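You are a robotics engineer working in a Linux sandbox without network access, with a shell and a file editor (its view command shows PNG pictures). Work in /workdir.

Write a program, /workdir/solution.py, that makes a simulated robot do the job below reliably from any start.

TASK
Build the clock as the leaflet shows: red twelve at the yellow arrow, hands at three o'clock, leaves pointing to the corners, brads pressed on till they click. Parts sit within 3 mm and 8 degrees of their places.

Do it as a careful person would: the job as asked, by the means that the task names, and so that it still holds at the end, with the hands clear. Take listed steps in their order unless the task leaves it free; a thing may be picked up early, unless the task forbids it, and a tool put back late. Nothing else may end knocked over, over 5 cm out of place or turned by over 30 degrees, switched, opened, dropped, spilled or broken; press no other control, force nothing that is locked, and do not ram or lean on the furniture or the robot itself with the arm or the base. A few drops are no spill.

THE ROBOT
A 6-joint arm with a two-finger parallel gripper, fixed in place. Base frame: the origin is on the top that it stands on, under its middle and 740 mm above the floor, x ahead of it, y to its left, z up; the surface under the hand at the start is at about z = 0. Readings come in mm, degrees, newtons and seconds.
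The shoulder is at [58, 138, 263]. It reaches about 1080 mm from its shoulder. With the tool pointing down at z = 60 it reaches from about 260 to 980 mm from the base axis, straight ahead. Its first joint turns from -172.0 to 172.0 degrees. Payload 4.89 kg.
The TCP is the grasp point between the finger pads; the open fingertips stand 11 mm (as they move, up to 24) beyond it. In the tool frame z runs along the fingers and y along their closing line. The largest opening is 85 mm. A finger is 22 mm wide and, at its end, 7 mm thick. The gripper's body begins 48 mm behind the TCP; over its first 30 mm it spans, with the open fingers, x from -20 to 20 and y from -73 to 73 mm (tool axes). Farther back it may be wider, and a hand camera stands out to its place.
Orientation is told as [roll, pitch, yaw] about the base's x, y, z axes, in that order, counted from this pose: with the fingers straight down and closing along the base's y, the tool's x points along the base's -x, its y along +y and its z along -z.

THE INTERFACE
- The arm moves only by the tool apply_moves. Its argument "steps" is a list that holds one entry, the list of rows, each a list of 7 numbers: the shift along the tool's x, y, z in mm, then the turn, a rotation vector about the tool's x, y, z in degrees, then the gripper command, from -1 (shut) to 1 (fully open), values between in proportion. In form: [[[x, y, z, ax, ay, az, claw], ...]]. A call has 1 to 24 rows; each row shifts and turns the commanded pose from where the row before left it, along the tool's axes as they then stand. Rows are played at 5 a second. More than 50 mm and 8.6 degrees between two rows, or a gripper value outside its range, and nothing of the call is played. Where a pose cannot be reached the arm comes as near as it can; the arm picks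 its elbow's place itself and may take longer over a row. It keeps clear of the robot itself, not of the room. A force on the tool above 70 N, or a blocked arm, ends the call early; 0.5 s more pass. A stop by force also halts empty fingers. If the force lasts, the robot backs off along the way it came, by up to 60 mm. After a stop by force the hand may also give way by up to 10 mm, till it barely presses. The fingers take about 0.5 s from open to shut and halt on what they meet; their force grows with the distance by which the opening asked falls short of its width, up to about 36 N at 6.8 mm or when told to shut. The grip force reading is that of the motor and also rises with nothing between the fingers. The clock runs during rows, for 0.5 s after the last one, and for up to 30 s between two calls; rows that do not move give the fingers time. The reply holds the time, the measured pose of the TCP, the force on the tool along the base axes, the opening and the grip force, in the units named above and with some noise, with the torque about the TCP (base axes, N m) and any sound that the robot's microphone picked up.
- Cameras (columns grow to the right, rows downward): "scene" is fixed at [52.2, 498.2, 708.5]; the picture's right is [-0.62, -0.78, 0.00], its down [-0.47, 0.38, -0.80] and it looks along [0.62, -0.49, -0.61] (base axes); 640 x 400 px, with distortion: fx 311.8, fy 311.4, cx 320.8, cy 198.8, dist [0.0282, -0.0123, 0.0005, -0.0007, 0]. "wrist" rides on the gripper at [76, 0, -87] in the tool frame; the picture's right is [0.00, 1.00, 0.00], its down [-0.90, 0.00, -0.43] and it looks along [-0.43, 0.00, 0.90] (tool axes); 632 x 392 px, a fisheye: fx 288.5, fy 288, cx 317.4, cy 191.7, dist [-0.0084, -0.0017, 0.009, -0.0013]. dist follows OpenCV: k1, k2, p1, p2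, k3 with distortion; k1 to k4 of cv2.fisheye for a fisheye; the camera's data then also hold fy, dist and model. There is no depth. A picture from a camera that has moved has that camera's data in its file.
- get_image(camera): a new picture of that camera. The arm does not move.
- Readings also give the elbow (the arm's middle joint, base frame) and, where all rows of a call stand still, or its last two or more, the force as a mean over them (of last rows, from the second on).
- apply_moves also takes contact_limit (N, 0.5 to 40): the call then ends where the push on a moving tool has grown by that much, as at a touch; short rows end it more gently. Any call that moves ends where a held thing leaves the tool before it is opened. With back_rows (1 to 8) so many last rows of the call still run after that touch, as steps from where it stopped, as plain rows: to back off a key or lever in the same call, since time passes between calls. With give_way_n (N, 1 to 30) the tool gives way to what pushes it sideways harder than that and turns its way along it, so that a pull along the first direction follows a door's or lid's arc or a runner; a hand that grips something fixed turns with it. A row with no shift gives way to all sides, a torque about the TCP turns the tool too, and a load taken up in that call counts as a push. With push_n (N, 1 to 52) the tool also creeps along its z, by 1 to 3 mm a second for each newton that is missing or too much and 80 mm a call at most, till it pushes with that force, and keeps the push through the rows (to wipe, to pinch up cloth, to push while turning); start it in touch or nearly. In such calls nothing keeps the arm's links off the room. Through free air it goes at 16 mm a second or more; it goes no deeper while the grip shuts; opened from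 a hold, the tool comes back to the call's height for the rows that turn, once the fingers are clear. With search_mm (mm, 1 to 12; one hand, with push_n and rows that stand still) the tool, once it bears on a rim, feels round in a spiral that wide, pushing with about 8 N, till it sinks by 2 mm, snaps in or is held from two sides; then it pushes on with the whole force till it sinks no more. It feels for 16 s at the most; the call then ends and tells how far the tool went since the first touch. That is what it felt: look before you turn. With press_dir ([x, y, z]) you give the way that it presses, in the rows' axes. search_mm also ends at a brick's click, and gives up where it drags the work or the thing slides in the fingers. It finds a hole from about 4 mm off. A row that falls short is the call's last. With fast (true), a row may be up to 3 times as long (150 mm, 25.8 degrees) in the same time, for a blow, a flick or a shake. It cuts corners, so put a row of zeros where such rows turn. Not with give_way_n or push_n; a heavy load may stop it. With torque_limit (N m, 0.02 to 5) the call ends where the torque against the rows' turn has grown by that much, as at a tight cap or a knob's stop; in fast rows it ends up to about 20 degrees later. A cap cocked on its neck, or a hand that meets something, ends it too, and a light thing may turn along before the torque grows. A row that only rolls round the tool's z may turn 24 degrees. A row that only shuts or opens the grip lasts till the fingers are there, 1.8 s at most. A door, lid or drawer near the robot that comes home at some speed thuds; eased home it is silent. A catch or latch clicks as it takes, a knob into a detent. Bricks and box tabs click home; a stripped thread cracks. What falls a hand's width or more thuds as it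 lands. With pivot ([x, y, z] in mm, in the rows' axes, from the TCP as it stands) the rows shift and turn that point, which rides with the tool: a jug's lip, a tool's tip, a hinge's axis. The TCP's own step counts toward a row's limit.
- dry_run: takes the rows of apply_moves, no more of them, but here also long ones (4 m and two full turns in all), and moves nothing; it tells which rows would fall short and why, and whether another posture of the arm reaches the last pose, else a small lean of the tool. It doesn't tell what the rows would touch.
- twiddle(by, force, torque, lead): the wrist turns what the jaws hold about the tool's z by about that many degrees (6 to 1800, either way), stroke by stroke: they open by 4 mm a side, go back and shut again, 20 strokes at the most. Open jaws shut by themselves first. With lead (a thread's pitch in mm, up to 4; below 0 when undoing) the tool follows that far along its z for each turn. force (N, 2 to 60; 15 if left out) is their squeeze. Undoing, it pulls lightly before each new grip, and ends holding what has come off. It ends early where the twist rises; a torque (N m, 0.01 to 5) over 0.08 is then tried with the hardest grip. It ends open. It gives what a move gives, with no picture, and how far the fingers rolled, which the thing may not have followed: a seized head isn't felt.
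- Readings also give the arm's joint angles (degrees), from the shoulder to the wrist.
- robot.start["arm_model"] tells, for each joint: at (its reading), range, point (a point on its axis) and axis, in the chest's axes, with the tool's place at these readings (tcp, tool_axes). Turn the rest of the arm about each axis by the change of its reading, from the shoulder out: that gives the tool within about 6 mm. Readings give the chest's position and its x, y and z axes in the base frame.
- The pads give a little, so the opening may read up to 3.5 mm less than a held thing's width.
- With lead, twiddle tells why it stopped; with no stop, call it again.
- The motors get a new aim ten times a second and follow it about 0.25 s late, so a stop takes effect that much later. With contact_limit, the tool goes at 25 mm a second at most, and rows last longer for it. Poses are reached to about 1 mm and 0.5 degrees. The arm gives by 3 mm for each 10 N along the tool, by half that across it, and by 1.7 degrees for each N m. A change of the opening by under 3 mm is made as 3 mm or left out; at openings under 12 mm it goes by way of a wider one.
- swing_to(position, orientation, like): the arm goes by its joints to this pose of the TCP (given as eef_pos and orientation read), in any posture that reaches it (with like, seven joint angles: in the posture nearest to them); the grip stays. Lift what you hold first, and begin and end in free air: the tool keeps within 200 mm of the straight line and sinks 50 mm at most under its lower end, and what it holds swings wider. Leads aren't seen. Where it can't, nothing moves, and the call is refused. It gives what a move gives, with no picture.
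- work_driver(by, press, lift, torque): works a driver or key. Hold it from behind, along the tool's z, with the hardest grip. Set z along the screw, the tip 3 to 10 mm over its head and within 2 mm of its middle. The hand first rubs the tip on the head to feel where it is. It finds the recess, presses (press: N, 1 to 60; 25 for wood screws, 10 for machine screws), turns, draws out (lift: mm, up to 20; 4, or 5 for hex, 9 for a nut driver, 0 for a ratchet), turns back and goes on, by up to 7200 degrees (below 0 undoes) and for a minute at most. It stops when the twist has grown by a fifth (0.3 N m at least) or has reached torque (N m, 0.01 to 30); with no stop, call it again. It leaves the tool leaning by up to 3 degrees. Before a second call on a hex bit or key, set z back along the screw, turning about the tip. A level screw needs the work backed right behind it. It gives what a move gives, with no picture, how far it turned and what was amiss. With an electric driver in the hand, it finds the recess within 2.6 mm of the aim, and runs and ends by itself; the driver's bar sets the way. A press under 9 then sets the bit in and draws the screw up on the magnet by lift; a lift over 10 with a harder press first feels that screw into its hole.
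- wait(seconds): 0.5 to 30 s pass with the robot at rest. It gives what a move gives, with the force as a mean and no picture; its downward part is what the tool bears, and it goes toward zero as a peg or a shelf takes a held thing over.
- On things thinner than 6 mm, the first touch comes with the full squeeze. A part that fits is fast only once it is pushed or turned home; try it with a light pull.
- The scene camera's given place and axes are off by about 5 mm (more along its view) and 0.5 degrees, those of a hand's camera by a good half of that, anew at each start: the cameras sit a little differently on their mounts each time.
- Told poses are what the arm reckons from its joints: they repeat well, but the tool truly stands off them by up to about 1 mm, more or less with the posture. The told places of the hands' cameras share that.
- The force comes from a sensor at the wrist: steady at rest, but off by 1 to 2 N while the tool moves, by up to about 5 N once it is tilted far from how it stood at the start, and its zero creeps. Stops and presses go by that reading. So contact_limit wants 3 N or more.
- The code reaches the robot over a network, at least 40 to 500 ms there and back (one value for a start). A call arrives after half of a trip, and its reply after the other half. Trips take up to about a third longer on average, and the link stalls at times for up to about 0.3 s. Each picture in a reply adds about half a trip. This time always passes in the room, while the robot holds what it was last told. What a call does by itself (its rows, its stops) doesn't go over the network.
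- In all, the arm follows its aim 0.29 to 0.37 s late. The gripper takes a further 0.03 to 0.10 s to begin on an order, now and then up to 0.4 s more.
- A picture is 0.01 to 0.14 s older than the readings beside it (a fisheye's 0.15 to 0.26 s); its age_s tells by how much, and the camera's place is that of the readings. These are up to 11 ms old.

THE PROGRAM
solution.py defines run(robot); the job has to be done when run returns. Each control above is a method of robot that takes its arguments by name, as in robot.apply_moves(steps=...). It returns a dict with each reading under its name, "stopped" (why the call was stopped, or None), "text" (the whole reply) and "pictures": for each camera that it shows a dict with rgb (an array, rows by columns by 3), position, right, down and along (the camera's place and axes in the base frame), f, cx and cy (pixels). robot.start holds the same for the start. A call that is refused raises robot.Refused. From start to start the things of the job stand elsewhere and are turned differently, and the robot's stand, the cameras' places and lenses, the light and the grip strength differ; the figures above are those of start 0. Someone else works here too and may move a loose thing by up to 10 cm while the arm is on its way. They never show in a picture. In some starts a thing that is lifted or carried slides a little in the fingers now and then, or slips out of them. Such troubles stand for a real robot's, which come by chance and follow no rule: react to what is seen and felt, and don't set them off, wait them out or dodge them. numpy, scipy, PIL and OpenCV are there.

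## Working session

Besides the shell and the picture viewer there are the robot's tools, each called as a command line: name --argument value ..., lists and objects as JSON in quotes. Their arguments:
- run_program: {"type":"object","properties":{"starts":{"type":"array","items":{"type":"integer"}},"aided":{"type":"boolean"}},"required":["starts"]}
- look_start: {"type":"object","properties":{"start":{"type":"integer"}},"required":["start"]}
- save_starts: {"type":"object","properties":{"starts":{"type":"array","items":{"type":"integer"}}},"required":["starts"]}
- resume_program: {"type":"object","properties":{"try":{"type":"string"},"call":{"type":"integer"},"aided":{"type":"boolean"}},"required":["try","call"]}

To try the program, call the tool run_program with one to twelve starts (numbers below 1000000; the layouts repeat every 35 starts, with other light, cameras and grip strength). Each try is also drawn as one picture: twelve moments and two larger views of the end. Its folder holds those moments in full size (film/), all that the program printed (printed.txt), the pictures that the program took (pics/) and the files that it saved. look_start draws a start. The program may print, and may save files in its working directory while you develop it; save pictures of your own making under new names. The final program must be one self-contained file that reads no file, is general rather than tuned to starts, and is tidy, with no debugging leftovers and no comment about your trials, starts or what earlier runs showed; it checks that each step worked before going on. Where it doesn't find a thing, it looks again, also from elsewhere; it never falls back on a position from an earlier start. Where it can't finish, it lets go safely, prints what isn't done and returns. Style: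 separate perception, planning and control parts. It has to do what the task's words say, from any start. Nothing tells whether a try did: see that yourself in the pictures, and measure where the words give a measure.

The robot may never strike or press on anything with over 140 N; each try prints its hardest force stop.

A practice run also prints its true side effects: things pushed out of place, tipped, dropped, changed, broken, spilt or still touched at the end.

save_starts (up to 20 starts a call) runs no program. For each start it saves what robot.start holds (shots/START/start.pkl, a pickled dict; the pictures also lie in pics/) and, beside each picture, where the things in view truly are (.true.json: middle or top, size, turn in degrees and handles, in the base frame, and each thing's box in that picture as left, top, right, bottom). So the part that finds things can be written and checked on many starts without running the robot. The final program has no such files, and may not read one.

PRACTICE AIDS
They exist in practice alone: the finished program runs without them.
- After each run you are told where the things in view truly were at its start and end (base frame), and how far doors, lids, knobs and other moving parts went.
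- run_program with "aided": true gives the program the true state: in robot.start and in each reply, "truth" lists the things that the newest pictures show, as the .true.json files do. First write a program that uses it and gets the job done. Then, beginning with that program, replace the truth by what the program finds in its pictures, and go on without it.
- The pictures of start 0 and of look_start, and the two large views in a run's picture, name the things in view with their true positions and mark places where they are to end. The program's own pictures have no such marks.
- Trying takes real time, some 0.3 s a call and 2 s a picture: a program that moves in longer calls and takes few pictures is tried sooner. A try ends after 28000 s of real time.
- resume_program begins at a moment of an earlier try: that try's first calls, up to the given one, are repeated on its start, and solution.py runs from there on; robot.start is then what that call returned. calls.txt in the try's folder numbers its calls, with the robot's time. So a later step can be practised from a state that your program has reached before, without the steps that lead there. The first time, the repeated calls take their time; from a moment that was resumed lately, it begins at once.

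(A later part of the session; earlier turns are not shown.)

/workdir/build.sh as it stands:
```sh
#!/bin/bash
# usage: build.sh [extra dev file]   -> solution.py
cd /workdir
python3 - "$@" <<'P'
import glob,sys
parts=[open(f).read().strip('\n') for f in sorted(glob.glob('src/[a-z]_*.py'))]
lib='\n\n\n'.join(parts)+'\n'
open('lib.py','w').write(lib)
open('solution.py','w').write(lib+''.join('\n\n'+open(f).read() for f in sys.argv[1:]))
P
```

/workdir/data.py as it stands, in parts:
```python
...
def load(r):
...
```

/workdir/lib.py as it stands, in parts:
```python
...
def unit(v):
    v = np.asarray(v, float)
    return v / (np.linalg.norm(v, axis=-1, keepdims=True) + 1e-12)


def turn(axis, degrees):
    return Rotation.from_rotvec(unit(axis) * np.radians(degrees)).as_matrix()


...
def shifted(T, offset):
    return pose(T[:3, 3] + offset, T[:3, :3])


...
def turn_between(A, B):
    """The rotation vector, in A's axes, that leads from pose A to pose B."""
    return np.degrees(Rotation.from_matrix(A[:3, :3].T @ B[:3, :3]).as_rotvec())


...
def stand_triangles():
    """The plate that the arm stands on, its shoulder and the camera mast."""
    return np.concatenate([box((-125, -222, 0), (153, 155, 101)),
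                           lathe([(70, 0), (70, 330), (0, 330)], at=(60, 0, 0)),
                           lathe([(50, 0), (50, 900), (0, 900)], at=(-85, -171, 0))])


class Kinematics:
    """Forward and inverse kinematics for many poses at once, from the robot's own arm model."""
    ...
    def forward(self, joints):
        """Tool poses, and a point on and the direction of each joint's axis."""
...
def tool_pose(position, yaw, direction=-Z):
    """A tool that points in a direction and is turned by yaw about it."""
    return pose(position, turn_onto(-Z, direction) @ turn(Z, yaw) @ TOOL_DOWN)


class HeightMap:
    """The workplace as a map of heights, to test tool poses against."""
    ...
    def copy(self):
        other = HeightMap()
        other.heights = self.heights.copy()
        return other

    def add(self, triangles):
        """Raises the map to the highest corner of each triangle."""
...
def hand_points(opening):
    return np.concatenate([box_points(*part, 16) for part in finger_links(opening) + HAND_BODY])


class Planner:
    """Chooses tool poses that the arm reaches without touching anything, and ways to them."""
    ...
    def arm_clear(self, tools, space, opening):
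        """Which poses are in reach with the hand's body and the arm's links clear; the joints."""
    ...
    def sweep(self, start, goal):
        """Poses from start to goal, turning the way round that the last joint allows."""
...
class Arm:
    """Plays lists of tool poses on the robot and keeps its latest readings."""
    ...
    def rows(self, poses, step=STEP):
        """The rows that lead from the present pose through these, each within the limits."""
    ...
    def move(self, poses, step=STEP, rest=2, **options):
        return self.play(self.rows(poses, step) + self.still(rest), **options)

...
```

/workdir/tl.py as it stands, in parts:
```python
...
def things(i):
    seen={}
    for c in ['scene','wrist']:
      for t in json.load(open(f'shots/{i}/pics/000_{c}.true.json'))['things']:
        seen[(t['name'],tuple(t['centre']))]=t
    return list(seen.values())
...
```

run_program --starts '[41,50,64,56,69,46]' --aided true

```text
start 41: the program ran to its end; ended at 120 s after 71 calls; force stops 0; side effects: none; picture: runs/009_start41/film.png
truly, at the start (base frame, mm): clock plaque middle [405.0, 60.0, 35.0], turned 134.0 degrees; cream dial ring middle [283.0, -120.0, 12.0], turned -95.0 degrees; short hour hand middle [565.0, 218.0, 13.0], turned -45.0 degrees; long minute hand middle [632.0, 285.0, 12.0], turned -45.0 degrees; gold gear middle [682.0, 95.0, 14.0], turned -135.0 degrees; teal gear middle [608.0, 155.0, 14.0], turned 60.0 degrees; orange gear middle [668.0, 256.0, 14.0], turned -120.0 degrees; wooden bobbin middle [774.0, 269.0, 15.0], turned 162.0 degrees; white gear middle [805.0, 214.0, 14.0], turned -51.0 degrees; wooden bobbin middle [789.0, 80.0, 7.0], turned 93.0 degrees; red cast flower middle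 [385.0, -216.0, 28.0], turned -135.0 degrees; yellow cast flower middle [266.0, -296.0, 24.0], turned 36.0 degrees; red cast flower middle [336.0, -265.0, 28.0], turned -135.0 degrees; blue cast flower middle [435.0, -166.0, 28.0], turned -135.0 degrees; green leaf sprig middle [173.0, -193.0, 26.0], turned 135.0 degrees; green leaf sprig middle [223.0, -243.0, 26.0], turned 135.0 degrees
truly, at the end (base frame, mm): clock plaque middle [405.0, 60.0, 35.0], turned 134.0 degrees; cream dial ring middle [283.0, -120.0, 12.0], turned -95.0 degrees; short hour hand middle [565.0, 218.0, 13.0], turned -45.0 degrees; long minute hand middle [632.0, 285.0, 12.0], turned -45.0 degrees; gold gear middle [682.0, 95.0, 14.0], turned -135.0 degrees; teal gear middle [608.0, 155.0, 14.0], turned 60.0 degrees; orange gear middle [668.0, 256.0, 14.0], turned -120.0 degrees; wooden bobbin middle [774.0, 269.0, 15.0], turned 162.0 degrees; white gear middle [805.0, 214.0, 14.0], turned -51.0 degrees; wooden bobbin middle [789.0, 80.0, 7.0], turned 93.0 degrees; red cast flower middle [385.0, -216.0, 28.0], turned -135.0 degrees; yellow cast flower middle [266.0, -296.0, 24.0], turned 36.0 degrees; red cast flower middle [336.0, -265.0, 28.0], turned -135.0 degrees; blue cast flower middle [435.0, -166.0, 28.0], turned -135.0 degrees; green leaf sprig middle [173.0, -193.0, 26.0], turned 135.0 degrees; green leaf sprig middle [223.0, -243.0, 26.0], turned 135.0 degrees
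no route [345.  51. 134.]
off [ 205. -134.  154.] 40.5 [0.1 0.2 0. ] [-85.8, -52.9, 0.0, 155.1, 102.2, 89.8, -40.8]
off [333.  -7. 154.] 184.6 [0.1 0.2 0. ] [-85.8, -52.9, 0.0, 155.1, 102.3, 89.8, -40.8]
off [502. 163. 154.] 422.1 [0.1 0.2 0. ] [-85.8, -52.9, 0.0, 155.1, 102.3, 89.8, -40.8]
off [651. 311. 154.] 631.4 [0.1 0.2 0. ] [-85.8, -52.9, 0.0, 155.1, 102.3, 89.8, -40.8]
off [813. 276. 154.] 734.7 [0.1 0.2 0. ] [-85.8, -52.9, 0.0, 155.1, 102.3, 89.8, -40.8]
off [707. 170. 154.] 588.5 [0.1 0.2 0. ] [-85.8, -52.9, 0.0, 155.1, 102.3, 89.8, -40.8]
off [601.  64. 154.] 444.7 [0.1 0.2 0. ] [-85.8, -52.9, 0.0, 155.1, 102.3, 89.8, -40.8]

start 50: the program ran to its end; ended at 149 s after 84 calls; force stops 0; side effects: none; picture: runs/009_start50/film.png
truly, at the start (base frame, mm): clock plaque middle [449.0, 104.0, 35.0], turned 138.0 degrees; cream dial ring middle [283.0, -120.0, 12.0], turned -95.0 degrees; short hour hand middle [565.0, 218.0, 13.0], turned -45.0 degrees; long minute hand middle [631.0, 285.0, 12.0], turned -45.0 degrees; gold gear middle [682.0, 95.0, 14.0], turned -135.0 degrees; teal gear middle [618.0, 174.0, 14.0], turned 164.0 degrees; orange gear middle [795.0, 180.0, 14.0], turned 176.0 degrees; wooden bobbin middle [748.0, 102.0, 15.0], turned 9.0 degrees; white gear middle [678.0, 260.0, 14.0], turned 27.0 degrees; wooden bobbin middle [745.0, 332.0, 15.0], turned -124.0 degrees; red cast flower middle [339.0, -374.0, 16.0], turned -64.0 degrees; yellow cast flower middle [399.0, -300.0, 16.0], turned -59.0 degrees; red cast flower middle [286.0, -399.0, 14.0], turned -136.0 degrees; blue cast flower middle [435.0, -166.0, 28.0], turned -135.0 degrees; green leaf sprig middle [173.0, -193.0, 26.0], turned 135.0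 degrees; green leaf sprig middle [179.0, -313.0, 14.0], turned -122.0 degrees
truly, at the end (base frame, mm): clock plaque middle [449.0, 104.0, 35.0], turned 138.0 degrees; cream dial ring middle [283.0, -120.0, 12.0], turned -95.0 degrees; short hour hand middle [565.0, 218.0, 13.0], turned -45.0 degrees; long minute hand middle [631.0, 285.0, 12.0], turned -45.0 degrees; gold gear middle [682.0, 95.0, 14.0], turned -135.0 degrees; teal gear middle [618.0, 174.0, 14.0], turned 164.0 degrees; orange gear middle [795.0, 180.0, 14.0], turned 176.0 degrees; wooden bobbin middle [748.0, 102.0, 15.0], turned 9.0 degrees; white gear middle [678.0, 260.0, 14.0], turned 27.0 degrees; wooden bobbin middle [745.0, 332.0, 15.0], turned -124.0 degrees; red cast flower middle [339.0, -374.0, 16.0], turned -64.0 degrees; yellow cast flower middle [399.0, -300.0, 16.0], turned -59.0 degrees; red cast flower middle [286.0, -399.0, 14.0], turned -136.0 degrees; blue cast flower middle [435.0, -166.0, 28.0], turned -135.0 degrees; green leaf sprig middle [173.0, -193.0, 26.0], turned 135.0 degrees; green leaf sprig middle [179.0, -313.0, 14.0], turned -122.0 degrees
no route [390.  90. 134.]
off [ 205. -134.  154.] 46.7 [0.2 0.2 0.2] [-86.2, -53.6, 0.0, 154.2, 100.7, 89.7, -41.4]
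off [333.  -7. 154.] 186.7 [0.1 0.3 0.2] [-86.2, -53.5, 0.0, 154.2, 100.8, 89.7, -41.4]
off [477. 222. 130.] 454.5 [ 0.2  0.2 45.2] [-86.2, -53.6, 0.0, 154.2, 100.8, 89.7, -41.4]
off [651. 311. 154.] 632.5 [0.1 0.3 0.2] [-86.2, -53.6, 0.0, 154.2, 100.8, 89.7, -41.4]
off [813. 276. 154.] 735.8 [0.1 0.3 0.2] [-86.2, -53.6, 0.0, 154.2, 100.8, 89.7, -41.4]
off [707. 170. 154.] 589.6 [0.1 0.3 0.2] [-86.2, -53.6, 0.0, 154.2, 100.8, 89.7, -41.4]
off [607. 132. 123.] 489.5 [19.7  5.5 29.8] [-86.2, -53.6, 0.0, 154.2, 100.8, 89.7, -41.4]

start 64: the program ran to its end; ended at 140 s after 81 calls; force stops 0; side effects: none; picture: runs/009_start64/film.png
truly, at the start (base frame, mm): clock plaque middle [400.0, 57.0, 35.0], turned -43.0 degrees; cream dial ring middle [283.0, -120.0, 12.0], turned -95.0 degrees; short hour hand middle [565.0, 218.0, 13.0], turned -45.0 degrees; long minute hand middle [631.0, 285.0, 12.0], turned -45.0 degrees; gold gear middle [635.0, 165.0, 14.0], turned -35.0 degrees; teal gear middle [567.0, 103.0, 14.0], turned -50.0 degrees; orange gear middle [850.0, 225.0, 14.0], turned 129.0 degrees; wooden bobbin middle [690.0, 308.0, 15.0], turned -88.0 degrees; white gear middle [718.0, 137.0, 14.0], turned -101.0 degrees; wooden bobbin middle [825.0, 289.0, 7.0], turned 139.0 degrees; red cast flower middle [385.0, -216.0, 28.0], turned -135.0 degrees; yellow cast flower middle [329.0, -354.0, 16.0], turned 27.0 degrees; red cast flower middle [387.0, -330.0, 16.0], turned 64.0 degrees; blue cast flower middle [435.0, -166.0, 28.0], turned -135.0 degrees; green leaf sprig middle [173.0, -193.0, 26.0], turned 135.0 degrees; green leaf sprig middle [218.0, -270.0, 13.0], turned 58.0 degrees
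truly, at the end (base frame, mm): clock plaque middle [400.0, 57.0, 35.0], turned -43.0 degrees; cream dial ring middle [283.0, -120.0, 12.0], turned -95.0 degrees; short hour hand middle [565.0, 218.0, 13.0], turned -45.0 degrees; long minute hand middle [631.0, 285.0, 12.0], turned -45.0 degrees; gold gear middle [635.0, 165.0, 14.0], turned -35.0 degrees; teal gear middle [567.0, 103.0, 14.0], turned -50.0 degrees; orange gear middle [850.0, 225.0, 14.0], turned 129.0 degrees; wooden bobbin middle [690.0, 308.0, 15.0], turned -88.0 degrees; white gear middle [718.0, 137.0, 14.0], turned -101.0 degrees; wooden bobbin middle [825.0, 289.0, 7.0], turned 139.0 degrees; red cast flower middle [385.0, -216.0, 28.0], turned -135.0 degrees; yellow cast flower middle [329.0, -354.0, 16.0], turned 27.0 degrees; red cast flower middle [387.0, -330.0, 16.0], turned 64.0 degrees; blue cast flower middle [435.0, -166.0, 28.0], turned -135.0 degrees; green leaf sprig middle [173.0, -193.0, 26.0], turned 135.0 degrees; green leaf sprig middle [218.0, -270.0, 13.0], turned 58.0 degrees
no route [340.  48. 134.]
off [ 205. -134.  154.] 36.9 [-0.  -0.1 -0. ] [-85.2, -52.1, 0.0, 155.4, 103.3, 90.0, -40.2]
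off [343.  18. 154.] 207.8 [  0.   -0.1 -44.9] [-85.1, -52.1, 0.0, 155.4, 103.3, 90.1, -40.2]
off [502. 163. 154.] 421.0 [-0.  -0.1  0.1] [-85.1, -52.1, 0.0, 155.4, 103.3, 90.1, -40.2]
off [651. 311. 154.] 630.4 [-0.  -0.1  0.1] [-85.1, -52.1, 0.0, 155.4, 103.3, 90.1, -40.2]
off [813. 276. 154.] 733.8 [-0.  -0.1  0.1] [-85.1, -52.1, 0.0, 155.4, 103.3, 90.1, -40.2]
off [707. 170. 154.] 587.5 [-0.  -0.1  0.1] [-85.1, -52.1, 0.0, 155.4, 103.3, 90.1, -40.2]
off [601.  64. 154.] 443.6 [-0.  -0.1  0.1] [-85.1, -52.1, 0.0, 155.4, 103.3, 90.1, -40.2]

start 56: the program ran to its end; ended at 147 s after 81 calls; force stops 0; side effects: none; picture: runs/009_start56/film.png
truly, at the start (base frame, mm): clock plaque middle [396.0, 9.0, 35.0], turned -135.0 degrees; cream dial ring middle [237.0, -165.0, 12.0], turned -95.0 degrees; short hour hand middle [519.0, 174.0, 13.0], turned -45.0 degrees; long minute hand middle [586.0, 240.0, 12.0], turned -45.0 degrees; gold gear middle [637.0, 51.0, 14.0], turned -135.0 degrees; teal gear middle [573.0, 115.0, 14.0], turned -135.0 degrees; orange gear middle [660.0, 168.0, 14.0], turned -52.0 degrees; wooden bobbin middle [670.0, 233.0, 15.0], turned 125.0 degrees; white gear middle [825.0, 191.0, 11.0], turned 101.0 degrees; wooden bobbin middle [872.0, 153.0, 7.0], turned -106.0 degrees; red cast flower middle [340.0, -260.0, 28.0], turned -135.0 degrees; yellow cast flower middle [300.0, -402.0, 16.0], turned -146.0 degrees; red cast flower middle [354.0, -381.0, 16.0], turned 108.0 degrees; blue cast flower middle [389.0, -211.0, 28.0], turned -135.0 degrees; green leaf sprig middle [128.0, -237.0, 26.0], turned 135.0 degrees; green leaf sprig middle [134.0, -334.0, 16.0], turned 170.0 degrees
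truly, at the end (base frame, mm): clock plaque middle [396.0, 9.0, 35.0], turned -135.0 degrees; cream dial ring middle [237.0, -165.0, 12.0], turned -95.0 degrees; short hour hand middle [519.0, 174.0, 13.0], turned -45.0 degrees; long minute hand middle [586.0, 240.0, 12.0], turned -45.0 degrees; gold gear middle [637.0, 51.0, 14.0], turned -135.0 degrees; teal gear middle [573.0, 115.0, 14.0], turned -135.0 degrees; orange gear middle [660.0, 168.0, 14.0], turned -52.0 degrees; white gear middle [825.0, 191.0, 11.0], turned 101.0 degrees; yellow cast flower middle [300.0, -402.0, 16.0], turned -146.0 degrees; red cast flower middle [354.0, -381.0, 16.0], turned 108.0 degrees; green leaf sprig middle [128.0, -237.0, 26.0], turned 135.0 degrees; green leaf sprig middle [134.0, -334.0, 16.0], turned 170.0 degrees; silver brad middle [548.0, 15.0, 14.0], turned -153.0 degrees; silver brad middle [559.0, -44.0, 14.0], turned 28.0 degrees; leaf holder middle [163.0, -253.0, 17.0], turned -45.0 degrees; flower holder middle [315.0, -285.0, 17.0], turned -135.0 degrees
no route [335.   8. 134.]
off [252. -87. 146.] 59.2 [-21.9  -5.  -52.6] [-76.6, -26.4, 0.0, 155.6, 116.0, 94.6, 19.9]

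start 69: the program ran to its end; ended at 148 s after 81 calls; force stops 0; side effects: none; picture: runs/009_start69/film.png
truly, at the start (base frame, mm): clock plaque middle [450.0, -275.0, 35.0], turned -180.0 degrees; cream dial ring middle [215.0, -285.0, 12.0], turned -140.0 degrees; short hour hand middle [654.0, -245.0, 12.0], turned -90.0 degrees; long minute hand middle [748.0, -245.0, 12.0], turned -90.0 degrees; gold gear middle [650.0, -415.0, 14.0], turned 180.0 degrees; teal gear middle [661.0, -272.0, 15.0], turned 96.0 degrees; orange gear middle [766.0, -457.0, 14.0], turned -24.0 degrees; wooden bobbin middle [684.0, -464.0, 15.0], turned -67.0 degrees; white gear middle [884.0, -410.0, 11.0], turned 140.0 degrees; wooden bobbin middle [830.0, -461.0, 15.0], turned -40.0 degrees; red cast flower middle [130.0, -490.0, 13.0], turned 58.0 degrees; yellow cast flower middle [80.0, -425.0, 28.0], turned -180.0 degrees; red cast flower middle [182.0, -479.0, 16.0], turned 75.0 degrees; blue cast flower middle [290.0, -425.0, 28.0], turned -180.0 degrees; silver brad middle [622.0, -340.0, 14.0], turned 68.0 degrees; silver brad middle [522.0, -425.0, 14.0], turned 180.0 degrees
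truly, at the end (base frame, mm): clock plaque middle [450.0, -275.0, 35.0], turned -180.0 degrees; cream dial ring middle [215.0, -285.0, 12.0], turned -140.0 degrees; long minute hand middle [748.0, -245.0, 12.0], turned -90.0 degrees; gold gear middle [650.0, -415.0, 14.0], turned 180.0 degrees; teal gear middle [661.0, -272.0, 15.0], turned 96.0 degrees; orange gear middle [766.0, -457.0, 14.0], turned -24.0 degrees; wooden bobbin middle [684.0, -464.0, 15.0], turned -67.0 degrees; white gear middle [884.0, -410.0, 11.0], turned 140.0 degrees; red cast flower middle [130.0, -490.0, 13.0], turned 58.0 degrees; yellow cast flower middle [80.0, -425.0, 28.0], turned -180.0 degrees; red cast flower middle [182.0, -479.0, 16.0], turned 75.0 degrees; blue cast flower middle [290.0, -425.0, 28.0], turned -180.0 degrees; silver brad middle [522.0, -425.0, 14.0], turned 180.0 degrees; silver brad middle [464.0, -384.0, 14.0], turned -21.0 degrees; silver brad middle [423.0, -420.0, 14.0], turned -68.0 degrees; silver brad middle [381.0, -431.0, 14.0], turned 95.0 degrees

start 46: the program ran to its end; ended at 152 s after 83 calls; force stops 0; side effects: none; picture: runs/009_start46/film.png
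truly, at the start (base frame, mm): clock plaque middle [477.0, 88.0, 35.0], turned -135.0 degrees; cream dial ring middle [318.0, -85.0, 12.0], turned -95.0 degrees; short hour hand middle [600.0, 253.0, 13.0], turned -45.0 degrees; long minute hand middle [667.0, 320.0, 12.0], turned -45.0 degrees; gold gear middle [719.0, 144.0, 14.0], turned 103.0 degrees; teal gear middle [654.0, 194.0, 14.0], turned -135.0 degrees; orange gear middle [760.0, 303.0, 14.0], turned 134.0 degrees; wooden bobbin middle [829.0, 216.0, 15.0], turned -49.0 degrees; white gear middle [843.0, 337.0, 11.0], turned -43.0 degrees; wooden bobbin middle [885.0, 234.0, 15.0], turned 19.0 degrees; red cast flower middle [327.0, -354.0, 10.0], turned 149.0 degrees; yellow cast flower middle [522.0, -262.0, 10.0], turned 56.0 degrees; red cast flower middle [387.0, -316.0, 16.0], turned -10.0 degrees; blue cast flower middle [470.0, -131.0, 28.0], turned -135.0 degrees; green leaf sprig middle [209.0, -158.0, 26.0], turned 135.0 degrees; green leaf sprig middle [258.0, -207.0, 26.0], turned 135.0 degrees
truly, at the end (base frame, mm): clock plaque middle [477.0, 88.0, 35.0], turned -135.0 degrees; cream dial ring middle [318.0, -85.0, 12.0], turned -95.0 degrees; short hour hand middle [600.0, 253.0, 13.0], turned -45.0 degrees; gold gear middle [719.0, 144.0, 14.0], turned 103.0 degrees; teal gear middle [654.0, 194.0, 14.0], turned -135.0 degrees; wooden bobbin middle [829.0, 216.0, 15.0], turned -49.0 degrees; wooden bobbin middle [885.0, 234.0, 15.0], turned 19.0 degrees; red cast flower middle [327.0, -354.0, 10.0], turned 149.0 degrees; yellow cast flower middle [522.0, -262.0, 10.0], turned 56.0 degrees; red cast flower middle [387.0, -316.0, 16.0], turned -10.0 degrees; blue cast flower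 middle [470.0, -131.0, 28.0], turned -135.0 degrees; green leaf sprig middle [209.0, -158.0, 26.0], turned 135.0 degrees; green leaf sprig middle [258.0, -207.0, 26.0], turned 135.0 degrees; silver brad middle [591.0, -14.0, 14.0], turned 97.0 degrees; silver brad middle [566.0, -35.0, 14.0], turned -135.0 degrees; silver brad middle [532.0, -69.0, 14.0], turned -135.0 degrees
no route [417.  77. 134.]
off [240. -99. 154.] 18.3 [-0.  -0.  -0.1] [-65.6, -36.1, 0.0, 158.8, 122.7, 90.0, -20.5]
```

```bash
cd /workdir; sed -n 20,30p runs/009_start41/calls.txt; cat > dev_x.py <<'E'
def run(robot):
    arm=Arm(robot); K=Kinematics(robot.start); P=Planner(K)
    print(robot.start['text'])
    def dry(G):
        r=robot.dry_run(steps=[arm.rows([G])[:24]]); print({k:v for k,v in r.items() if k!='pictures'})
    dry(tool_pose((205,-134,154),-45)); dry(tool_pose((333,-7,154),-45)); dry(shifted(arm.tool,(40,-40,0)))
    arm.move([tool_pose((333,-7,154),-45)]); print(arm.reply['text'])
    arm.move([shifted(arm.tool,(40,-40,0))]); print(arm.reply['eef_pos'])
E
./build.sh dev_x.py
```

```text
20 40.0 s apply_moves
21 42.3 s apply_moves
22 42.6 s get_image
23 43.9 s apply_moves
24 44.1 s get_image
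25 45.4 s apply_moves
26 45.7 s get_image
27 47.0 s apply_moves
28 47.2 s get_image
29 48.5 s apply_moves
30 48.8 s get_image
```

resume_program --try "009_start41" --call 22

```text
start 41: the program ran to its end; ended at 46 s after 5 calls; force stops 0; side effects: none; picture: runs/010_start41/film.png
truly, at the start (base frame, mm): clock plaque middle [405.0, 60.0, 35.0], turned 134.0 degrees; cream dial ring middle [283.0, -120.0, 12.0], turned -95.0 degrees; short hour hand middle [565.0, 218.0, 13.0], turned -45.0 degrees; long minute hand middle [632.0, 285.0, 12.0], turned -45.0 degrees; gold gear middle [682.0, 95.0, 14.0], turned -135.0 degrees; teal gear middle [608.0, 155.0, 14.0], turned 60.0 degrees; orange gear middle [668.0, 256.0, 14.0], turned -120.0 degrees; wooden bobbin middle [774.0, 269.0, 15.0], turned 162.0 degrees; white gear middle [805.0, 214.0, 14.0], turned -51.0 degrees; wooden bobbin middle [789.0, 80.0, 7.0], turned 93.0 degrees; red cast flower middle [385.0, -216.0, 28.0], turned -135.0 degrees; yellow cast flower middle [266.0, -296.0, 24.0], turned 36.0 degrees; red cast flower middle [336.0, -265.0, 28.0], turned -135.0 degrees; blue cast flower middle [435.0, -166.0, 28.0], turned -135.0 degrees; green leaf sprig middle [173.0, -193.0, 26.0], turned 135.0 degrees; green leaf sprig middle [223.0, -243.0, 26.0], turned 135.0 degrees
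truly, at the end (base frame, mm): clock plaque middle [405.0, 60.0, 35.0], turned 134.0 degrees; cream dial ring middle [283.0, -120.0, 12.0], turned -95.0 degrees; short hour hand middle [565.0, 218.0, 13.0], turned -45.0 degrees; long minute hand middle [632.0, 285.0, 12.0], turned -45.0 degrees; gold gear middle [682.0, 95.0, 14.0], turned -135.0 degrees; teal gear middle [608.0, 155.0, 14.0], turned 60.0 degrees; orange gear middle [668.0, 256.0, 14.0], turned -120.0 degrees; wooden bobbin middle [774.0, 269.0, 15.0], turned 162.0 degrees; white gear middle [805.0, 214.0, 14.0], turned -51.0 degrees; wooden bobbin middle [789.0, 80.0, 7.0], turned 93.0 degrees; red cast flower middle [385.0, -216.0, 28.0], turned -135.0 degrees; yellow cast flower middle [266.0, -296.0, 24.0], turned 36.0 degrees; red cast flower middle [336.0, -265.0, 28.0], turned -135.0 degrees; blue cast flower middle [435.0, -166.0, 28.0], turned -135.0 degrees; green leaf sprig middle [173.0, -193.0, 26.0], turned 135.0 degrees; green leaf sprig middle [223.0, -243.0, 26.0], turned 135.0 degrees
taken
{'stopped': None, 'text': "would fall short: row 1 (row 1: the arm would meet the robot's body; short by 41.0 mm and 0.0 degrees; no clear posture reaches the last pose from here; it does with the tool turned by [0.0, 15.0, 0.0] degrees about the base axes)", 'would fall short': "row 1 (row 1: the arm would meet the robot's body; short by 41.0 mm and 0.0 degrees; no clear posture reaches the last pose from here; it does with the tool turned by [0.0, 15.0, 0.0] degrees about the base axes)"}
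{'stopped': None, 'text': "would fall short: row 1, 2, 3, 4, 5 (row 1: the arm would meet the robot's body; short by 37.0 mm and 0.0 degrees; another posture of the arm reaches the last pose)", 'would fall short': "row 1, 2, 3, 4, 5 (row 1: the arm would meet the robot's body; short by 37.0 mm and 0.0 degrees; another posture of the arm reaches the last pose)"}
{'stopped': None, 'text': 'every row is in reach', 'every row is in reach': ''}
time_s: 44.5
eef_pos: [205.0, -134.5, 194.9]
orientation: [0.1, -0.2, -45.0]
force: [0.4, 0.2, 0.3]
ft_torque: [-0.04, 0.07, 0.02]
opening: 85.0
finger_force: 0.1
joint angles: [-85.8, -52.9, 0.0, 155.1, 102.3, 89.8, -40.8]
elbow: [42.1, 339.0, 518.9]
out of reach, approached as far as the arm can: row 1 (row 1: the arm would meet the robot's body; short by 37.0 mm and 0.0 degrees)
joints allow a turn about the tool's z of: [0.0, 0.0]
chest position: [0.0, -0.1, 263.0]
chest axes: [[1.0, 0.0, 0.0], [0.0, 1.0, 0.0], [0.0, 0.0, 1.0]]
[245.0, -174.5, 194.1]
```

```bash
cd /workdir
cat > dev_x.py <<'E'
import pickle
def run(robot):
    arm=Arm(robot); K=Kinematics(robot.start); P=Planner(K)
    arm.move([shifted(arm.tool,60*Z)]); arm.move(P.sweep(arm.tool,tool_pose((420,-150,250),-30)))
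    S=HeightMap(); S.add(stand_triangles()); rng=np.random.default_rng(0); out=[]
    T0=arm.tool
    def row(A,B): return [*map(float,A[:3,:3].T@(B[:3,3]-A[:3,3])),*map(float,turn_between(A,B)),1.]
    while len(out)<700:
        az=rng.uniform(-105,45); r=rng.uniform(160,330); d=unit(-Z+np.r_[rng.normal(0,.45,2),0])
        u=turn(Z,az)@X
        G=tool_pose(u*r+(60,0,rng.uniform(30,200)),az+rng.uniform(-170,140),d)
        ok,j=P.arm_clear(G[None],S,50)
        if not ok[0]: continue
        A=tool_pose(u*430+(60,0,220),az-20); B=shifted(G,u*170+40*Z)
        w=P.sweep(A,B); mid=w[len(w)//2]
        r=robot.dry_run(steps=[[row(T0,A),row(A,mid),row(mid,B),row(B,G)]])
        out.append((G,j[0],r['text']))
    pickle.dump((out,robot.start),open('dry.pkl','wb'))
E
./build.sh dev_x.py
```

```text
(no output)
```

run_program --starts '[5]'

```text
start 5: the program ran to its end; ended at 300 s after 702 calls; force stops 0; side effects: none; picture: runs/011_start5/film.png
truly, at the start (base frame, mm): clock plaque middle [442.0, 53.0, 35.0], turned -135.0 degrees; cream dial ring middle [283.0, -120.0, 12.0], turned -95.0 degrees; short hour hand middle [565.0, 218.0, 13.0], turned -45.0 degrees; long minute hand middle [631.0, 285.0, 12.0], turned -45.0 degrees; gold gear middle [682.0, 95.0, 14.0], turned -135.0 degrees; teal gear middle [610.0, 147.0, 14.0], turned -55.0 degrees; orange gear middle [779.0, 153.0, 14.0], turned 36.0 degrees; wooden bobbin middle [765.0, 344.0, 7.0], turned -43.0 degrees; white gear middle [878.0, 163.0, 6.0], turned -150.0 degrees; wooden bobbin middle [725.0, 98.0, 15.0], turned 142.0 degrees; red cast flower middle [385.0, -216.0, 28.0], turned -135.0 degrees; yellow cast flower middle [264.0, -341.0, 24.0], turned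 88.0 degrees; red cast flower middle [381.0, -341.0, 16.0], turned 171.0 degrees; blue cast flower middle [435.0, -166.0, 28.0], turned -135.0 degrees; green leaf sprig middle [173.0, -193.0, 26.0], turned 135.0 degrees; green leaf sprig middle [212.0, -294.0, 22.0], turned -44.0 degrees
truly, at the end (base frame, mm): clock plaque middle [442.0, 53.0, 35.0], turned -135.0 degrees; cream dial ring middle [283.0, -120.0, 12.0], turned -95.0 degrees; short hour hand middle [565.0, 218.0, 13.0], turned -45.0 degrees; long minute hand middle [631.0, 285.0, 12.0], turned -45.0 degrees; gold gear middle [682.0, 95.0, 14.0], turned -135.0 degrees; teal gear middle [610.0, 147.0, 14.0], turned -55.0 degrees; orange gear middle [779.0, 153.0, 14.0], turned 36.0 degrees; wooden bobbin middle [765.0, 344.0, 7.0], turned -43.0 degrees; white gear middle [878.0, 163.0, 6.0], turned -150.0 degrees; wooden bobbin middle [725.0, 98.0, 15.0], turned 142.0 degrees; red cast flower middle [385.0, -216.0, 28.0], turned -135.0 degrees; yellow cast flower middle [264.0, -341.0, 24.0], turned 88.0 degrees; red cast flower middle [381.0, -341.0, 16.0], turned 171.0 degrees; blue cast flower middle [435.0, -166.0, 28.0], turned -135.0 degrees; green leaf sprig middle [173.0, -193.0, 26.0], turned 135.0 degrees; green leaf sprig middle [212.0, -294.0, 22.0], turned -44.0 degrees
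```

```bash
cd /workdir; cat > t.py <<'E'
from lib import *
import pickle,re,collections
out,st=pickle.load(open('runs/011_start5/dry.pkl','rb')); K=Kinematics(st)
def lab(t):
    if 'every row' in t: return 'ok'
    m=re.match(r'would fall short: row ([\d, ]+) \(row \d+: ([^;]*);',t); return m.group(1)+':'+m.group(2)
L=[lab(o[2]) for o in out]; print(collections.Counter(L))
G=np.array([o[0] for o in out]); J=np.array([o[1] for o in out]); _,pts,ax=K.forward(J)
def seg(P,a,b):
    d=(b-a)[:,None]; t=np.clip(((P-a[:,None])*d).sum(-1)/(d*d).sum(-1),0,1); return np.linalg.norm(P-a[:,None]-t[...,None]*d,axis=-1).min(1)
H=hand_points(85)@G[:,:3,:3].transpose(0,2,1)+G[:,None,:3,3]
W=np.stack([G[:,:3,3]-l*G[:,:3,2] for l in (170,205,245,280)]+[pts[:,4]],1)
sh=pts[:,1]; up=pts[:,2]+131*ax[:,1]
F=dict(hs=seg(H,pts[:,0],sh+10*ax[:,1]),hu=seg(H,sh,up),ws=seg(W,pts[:,0],sh),wu=seg(W,sh,up),hf=seg(H,pts[:,2],pts[:,3]),w1=seg(pts[:,3:4],pts[:,0],sh),hb=seg(H,pts[:,0]*(1,1,0),pts[:,0]))
ok=np.array([l=='ok' for l in L]); bad=np.array([l.startswith('4:') for l in L])
for k,v in F.items(): print(k,np.percentile(v[ok],[0,1,5]).round())
np.set_printoptions(suppress=True)
th=dict(hs=0,hu=0,ws=0,wu=0)
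rest=bad.copy()
for k,t in (('hu',80),('hs',80),('wu',118),('ws',118),('hf',60)):
    print(k,t,'catches',(rest&(F[k]<t)).sum(),'loses',(ok&(F[k]<t)).sum()); rest&=~(F[k]<t)
for i in np.flatnonzero(rest)[:20]: print(L[i],G[i,:3,3].round(),J[i].round(),{k:int(v[i]) for k,v in F.items()},re.search('short by [^;)]*',out[i][2]).group(0))
print(rest.sum())
E
python3 t.py
```

```text
Counter({'ok': 630, "4:the arm would meet the robot's body": 54, "1, 2:the arm would meet the robot's body": 6, "1, 2, 3, 4:the arm would meet the robot's body": 3, '4:joint 6 at its end (1 is at the shoulder)': 3, "1, 2, 3:the arm would meet the robot's body": 2, "1:the arm would meet the robot's body": 1, "3, 4:the arm would meet the robot's body": 1})
hs [66. 82. 99.]
hu [ 67.  87. 107.]
ws [149. 156. 167.]
wu [137. 144. 154.]
hf [32. 56. 77.]
w1 [149. 156. 167.]
hb [ 95. 112. 128.]
hu 80 catches 41 loses 2
hs 80 catches 2 loses 6
wu 118 catches 0 loses 0
ws 118 catches 0 loses 0
hf 60 catches 0 loses 8
4:the arm would meet the robot's body [231. -44.  36.] [-19.  22. 161. 167. 120. 128.] {'hs': 165, 'hu': 176, 'ws': 138, 'wu': 127, 'hf': 94, 'w1': 138, 'hb': 129} short by 8.0 mm and 0.0 degrees
4:the arm would meet the robot's body [ 170. -246.   76.] [-65.  22. 136. 121. 125.  69.] {'hs': 257, 'hu': 276, 'ws': 310, 'wu': 274, 'hf': 88, 'w1': 310, 'hb': 230} short by 4.0 mm and 0.0 degrees
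4:the arm would meet the robot's body [ 294. -191.   89.] [-44.  20. 160. 195. 117. -13.] {'hs': 191, 'hu': 204, 'ws': 146, 'wu': 135, 'hf': 93, 'w1': 146, 'hb': 181} short by 5.0 mm and 0.0 degrees
4:the arm would meet the robot's body [ 237. -204.   80.] [-97.  -4. 160. 144.  74. -63.] {'hs': 153, 'hu': 157, 'ws': 146, 'wu': 135, 'hf': 162, 'w1': 146, 'hb': 165} short by 5.0 mm and 0.0 degrees
4:the arm would meet the robot's body [385.  20.  44.] [-37.  21. 162. 186.  71. -80.] {'hs': 208, 'hu': 208, 'ws': 135, 'wu': 124, 'hf': 158, 'w1': 135, 'hb': 221} short by 14.0 mm and 0.0 degrees
4:the arm would meet the robot's body [  95. -230.  121.] [-92.  -9. 156. 143. 112. -59.] {'hs': 169, 'hu': 175, 'ws': 170, 'wu': 157, 'hf': 87, 'w1': 170, 'hb': 166} short by 14.0 mm and 0.0 degrees
4:the arm would meet the robot's body [300. 185.  48.] [ 20.  23. 160. 195. 100.  17.] {'hs': 202, 'hu': 203, 'ws': 143, 'wu': 132, 'hf': 123, 'w1': 143, 'hb': 206} short by 8.0 mm and 0.0 degrees
4:the arm would meet the robot's body [ 173. -133.  123.] [-92.  -3. 147. 103.  94. -35.] {'hs': 111, 'hu': 124, 'ws': 235, 'wu': 214, 'hf': 124, 'w1': 235, 'hb': 136} short by 27.0 mm and 0.0 degrees
4:the arm would meet the robot's body [  65. -164.  145.] [-123.  -32.  157.  110.  100.   55.] {'hs': 89, 'hu': 94, 'ws': 168, 'wu': 155, 'hf': 127, 'w1': 168, 'hb': 104} short by 175.0 mm and 0.0 degrees
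4:the arm would meet the robot's body [257.  66.  36.] [ 21.  32. 161. 186. 127.  84.] {'hs': 195, 'hu': 210, 'ws': 135, 'wu': 124, 'hf': 76, 'w1': 135, 'hb': 138} short by 15.0 mm and 0.0 degrees
4:the arm would meet the robot's body [ 199. -178.  102.] [-92. -12. 156. 128.  88.  -8.] {'hs': 108, 'hu': 109, 'ws': 173, 'wu': 159, 'hf': 134, 'w1': 173, 'hb': 147} short by 15.0 mm and 0.0 degrees
4:the arm would meet the robot's body [ 173. -118.  140.] [-97. -12. 149.  98.  92.  90.] {'hs': 85, 'hu': 85, 'ws': 210, 'wu': 200, 'hf': 120, 'w1': 219, 'hb': 130} short by 8.0 mm and 0.0 degrees
4:the arm would meet the robot's body [ 179. -148.  129.] [-103.  -15.  152.  106.   87.  114.] {'hs': 96, 'hu': 98, 'ws': 201, 'wu': 185, 'hf': 134, 'w1': 201, 'hb': 155} short by 14.0 mm and 0.0 degrees
4:the arm would meet the robot's body [ 223. -229.   53.] [-72.  18. 161. 186. 101. -54.] {'hs': 195, 'hu': 200, 'ws': 138, 'wu': 127, 'hf': 109, 'w1': 138, 'hb': 181} short by 11.0 mm and 0.0 degrees
14
```

```bash
cd /workdir && ls -la . src runs && cat build.sh
```

```text
.:
total 136
drwxr-xr-x  8 agent agent  4096 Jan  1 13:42 .
drwxr-xr-x 22 root  root   4096 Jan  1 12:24 ..
-rwxr-xr-x  1 agent agent   343 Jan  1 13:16 build.sh
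-rw-r--r--  1 agent agent  2032 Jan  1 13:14 cal1.py
-rw-r--r--  1 agent agent   673 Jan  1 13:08 crop.py
-rw-r--r--  1 agent agent  1621 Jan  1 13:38 data.py
-rw-r--r--  1 agent agent  2450 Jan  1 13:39 dev_collect.py
-rw-r--r--  1 agent agent  1505 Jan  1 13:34 dev_head.py
-rw-r--r--  1 agent agent  2490 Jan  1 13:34 dev_orbit.py
-rw-r--r--  1 agent agent   961 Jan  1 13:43 dev_x.py
-rw-r--r--  1 agent agent  3512 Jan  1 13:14 eng.py
-rw-r--r--  1 agent agent  2477 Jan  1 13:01 geo.py
-rw-r--r--  1 agent agent 23017 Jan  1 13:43 lib.py
-rw-r--r--  1 agent agent  1422 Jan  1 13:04 mini.py
drwxr-xr-x  2 agent agent  4096 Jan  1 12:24 pics
drwxr-xr-x 18 agent agent  4096 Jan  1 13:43 runs
drwxr-xr-x 42 agent agent  4096 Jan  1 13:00 shots
-rw-r--r--  1 agent agent 23980 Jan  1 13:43 solution.py
drwxr-xr-x  2 agent agent  4096 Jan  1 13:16 src
drwxr-xr-x  3 agent agent  4096 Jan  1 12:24 start0
-rw-r--r--  1 agent agent  1512 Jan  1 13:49 t.py
-rw-r--r--  1 agent agent   756 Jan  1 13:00 tl.py
drwxr-xr-x  2 agent agent  4096 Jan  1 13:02 v

runs:
total 72
drwxr-xr-x 18 agent agent 4096 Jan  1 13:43 .
drwxr-xr-x  8 agent agent 4096 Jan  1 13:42 ..
drwxr-xr-x  4 agent agent 4096 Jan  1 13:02 003_start0
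drwxr-xr-x  4 agent agent 4096 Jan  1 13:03 004_start0
drwxr-xr-x  4 agent agent 4096 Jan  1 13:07 005_start0
drwxr-xr-x  4 agent agent 4096 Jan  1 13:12 006_start4
drwxr-xr-x  4 agent agent 4096 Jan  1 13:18 007_start10
drwxr-xr-x  4 agent agent 4096 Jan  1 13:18 007_start5
drwxr-xr-x  4 agent agent 4096 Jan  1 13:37 008_start0
drwxr-xr-x  4 agent agent 4096 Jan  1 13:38 008_start28
drwxr-xr-x  4 agent agent 4096 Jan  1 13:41 009_start41
drwxr-xr-x  4 agent agent 4096 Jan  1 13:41 009_start46
drwxr-xr-x  4 agent agent 4096 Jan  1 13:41 009_start50
drwxr-xr-x  4 agent agent 4096 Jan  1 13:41 009_start56
drwxr-xr-x  4 agent agent 4096 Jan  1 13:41 009_start64
drwxr-xr-x  4 agent agent 4096 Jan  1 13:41 009_start69
drwxr-xr-x  4 agent agent 4096 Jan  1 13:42 010_start41
drwxr-xr-x  4 agent agent 4096 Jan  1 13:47 011_start5

src:
total 40
drwxr-xr-x 2 agent agent 4096 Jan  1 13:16 .
drwxr-xr-x 8 agent agent 4096 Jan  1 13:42 ..
-rw-r--r-- 1 agent agent 7501 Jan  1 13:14 a_geometry.py
-rw-r--r-- 1 agent agent 1403 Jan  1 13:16 b_hand.py
-rw-r--r-- 1 agent agent 3363 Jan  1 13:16 e_kinematics.py
-rw-r--r-- 1 agent agent 8567 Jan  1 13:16 f_space.py
-rw-r--r-- 1 agent agent 2175 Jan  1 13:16 g_arm.py
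#!/bin/bash
# usage: build.sh [extra dev file]   -> solution.py
cd /workdir
python3 - "$@" <<'P'
import glob,sys
parts=[open(f).read().strip('\n') for f in sorted(glob.glob('src/[a-z]_*.py'))]
lib='\n\n\n'.join(parts)+'\n'
open('lib.py','w').write(lib)
open('solution.py','w').write(lib+''.join('\n\n'+open(f).read() for f in sys.argv[1:]))
P
```

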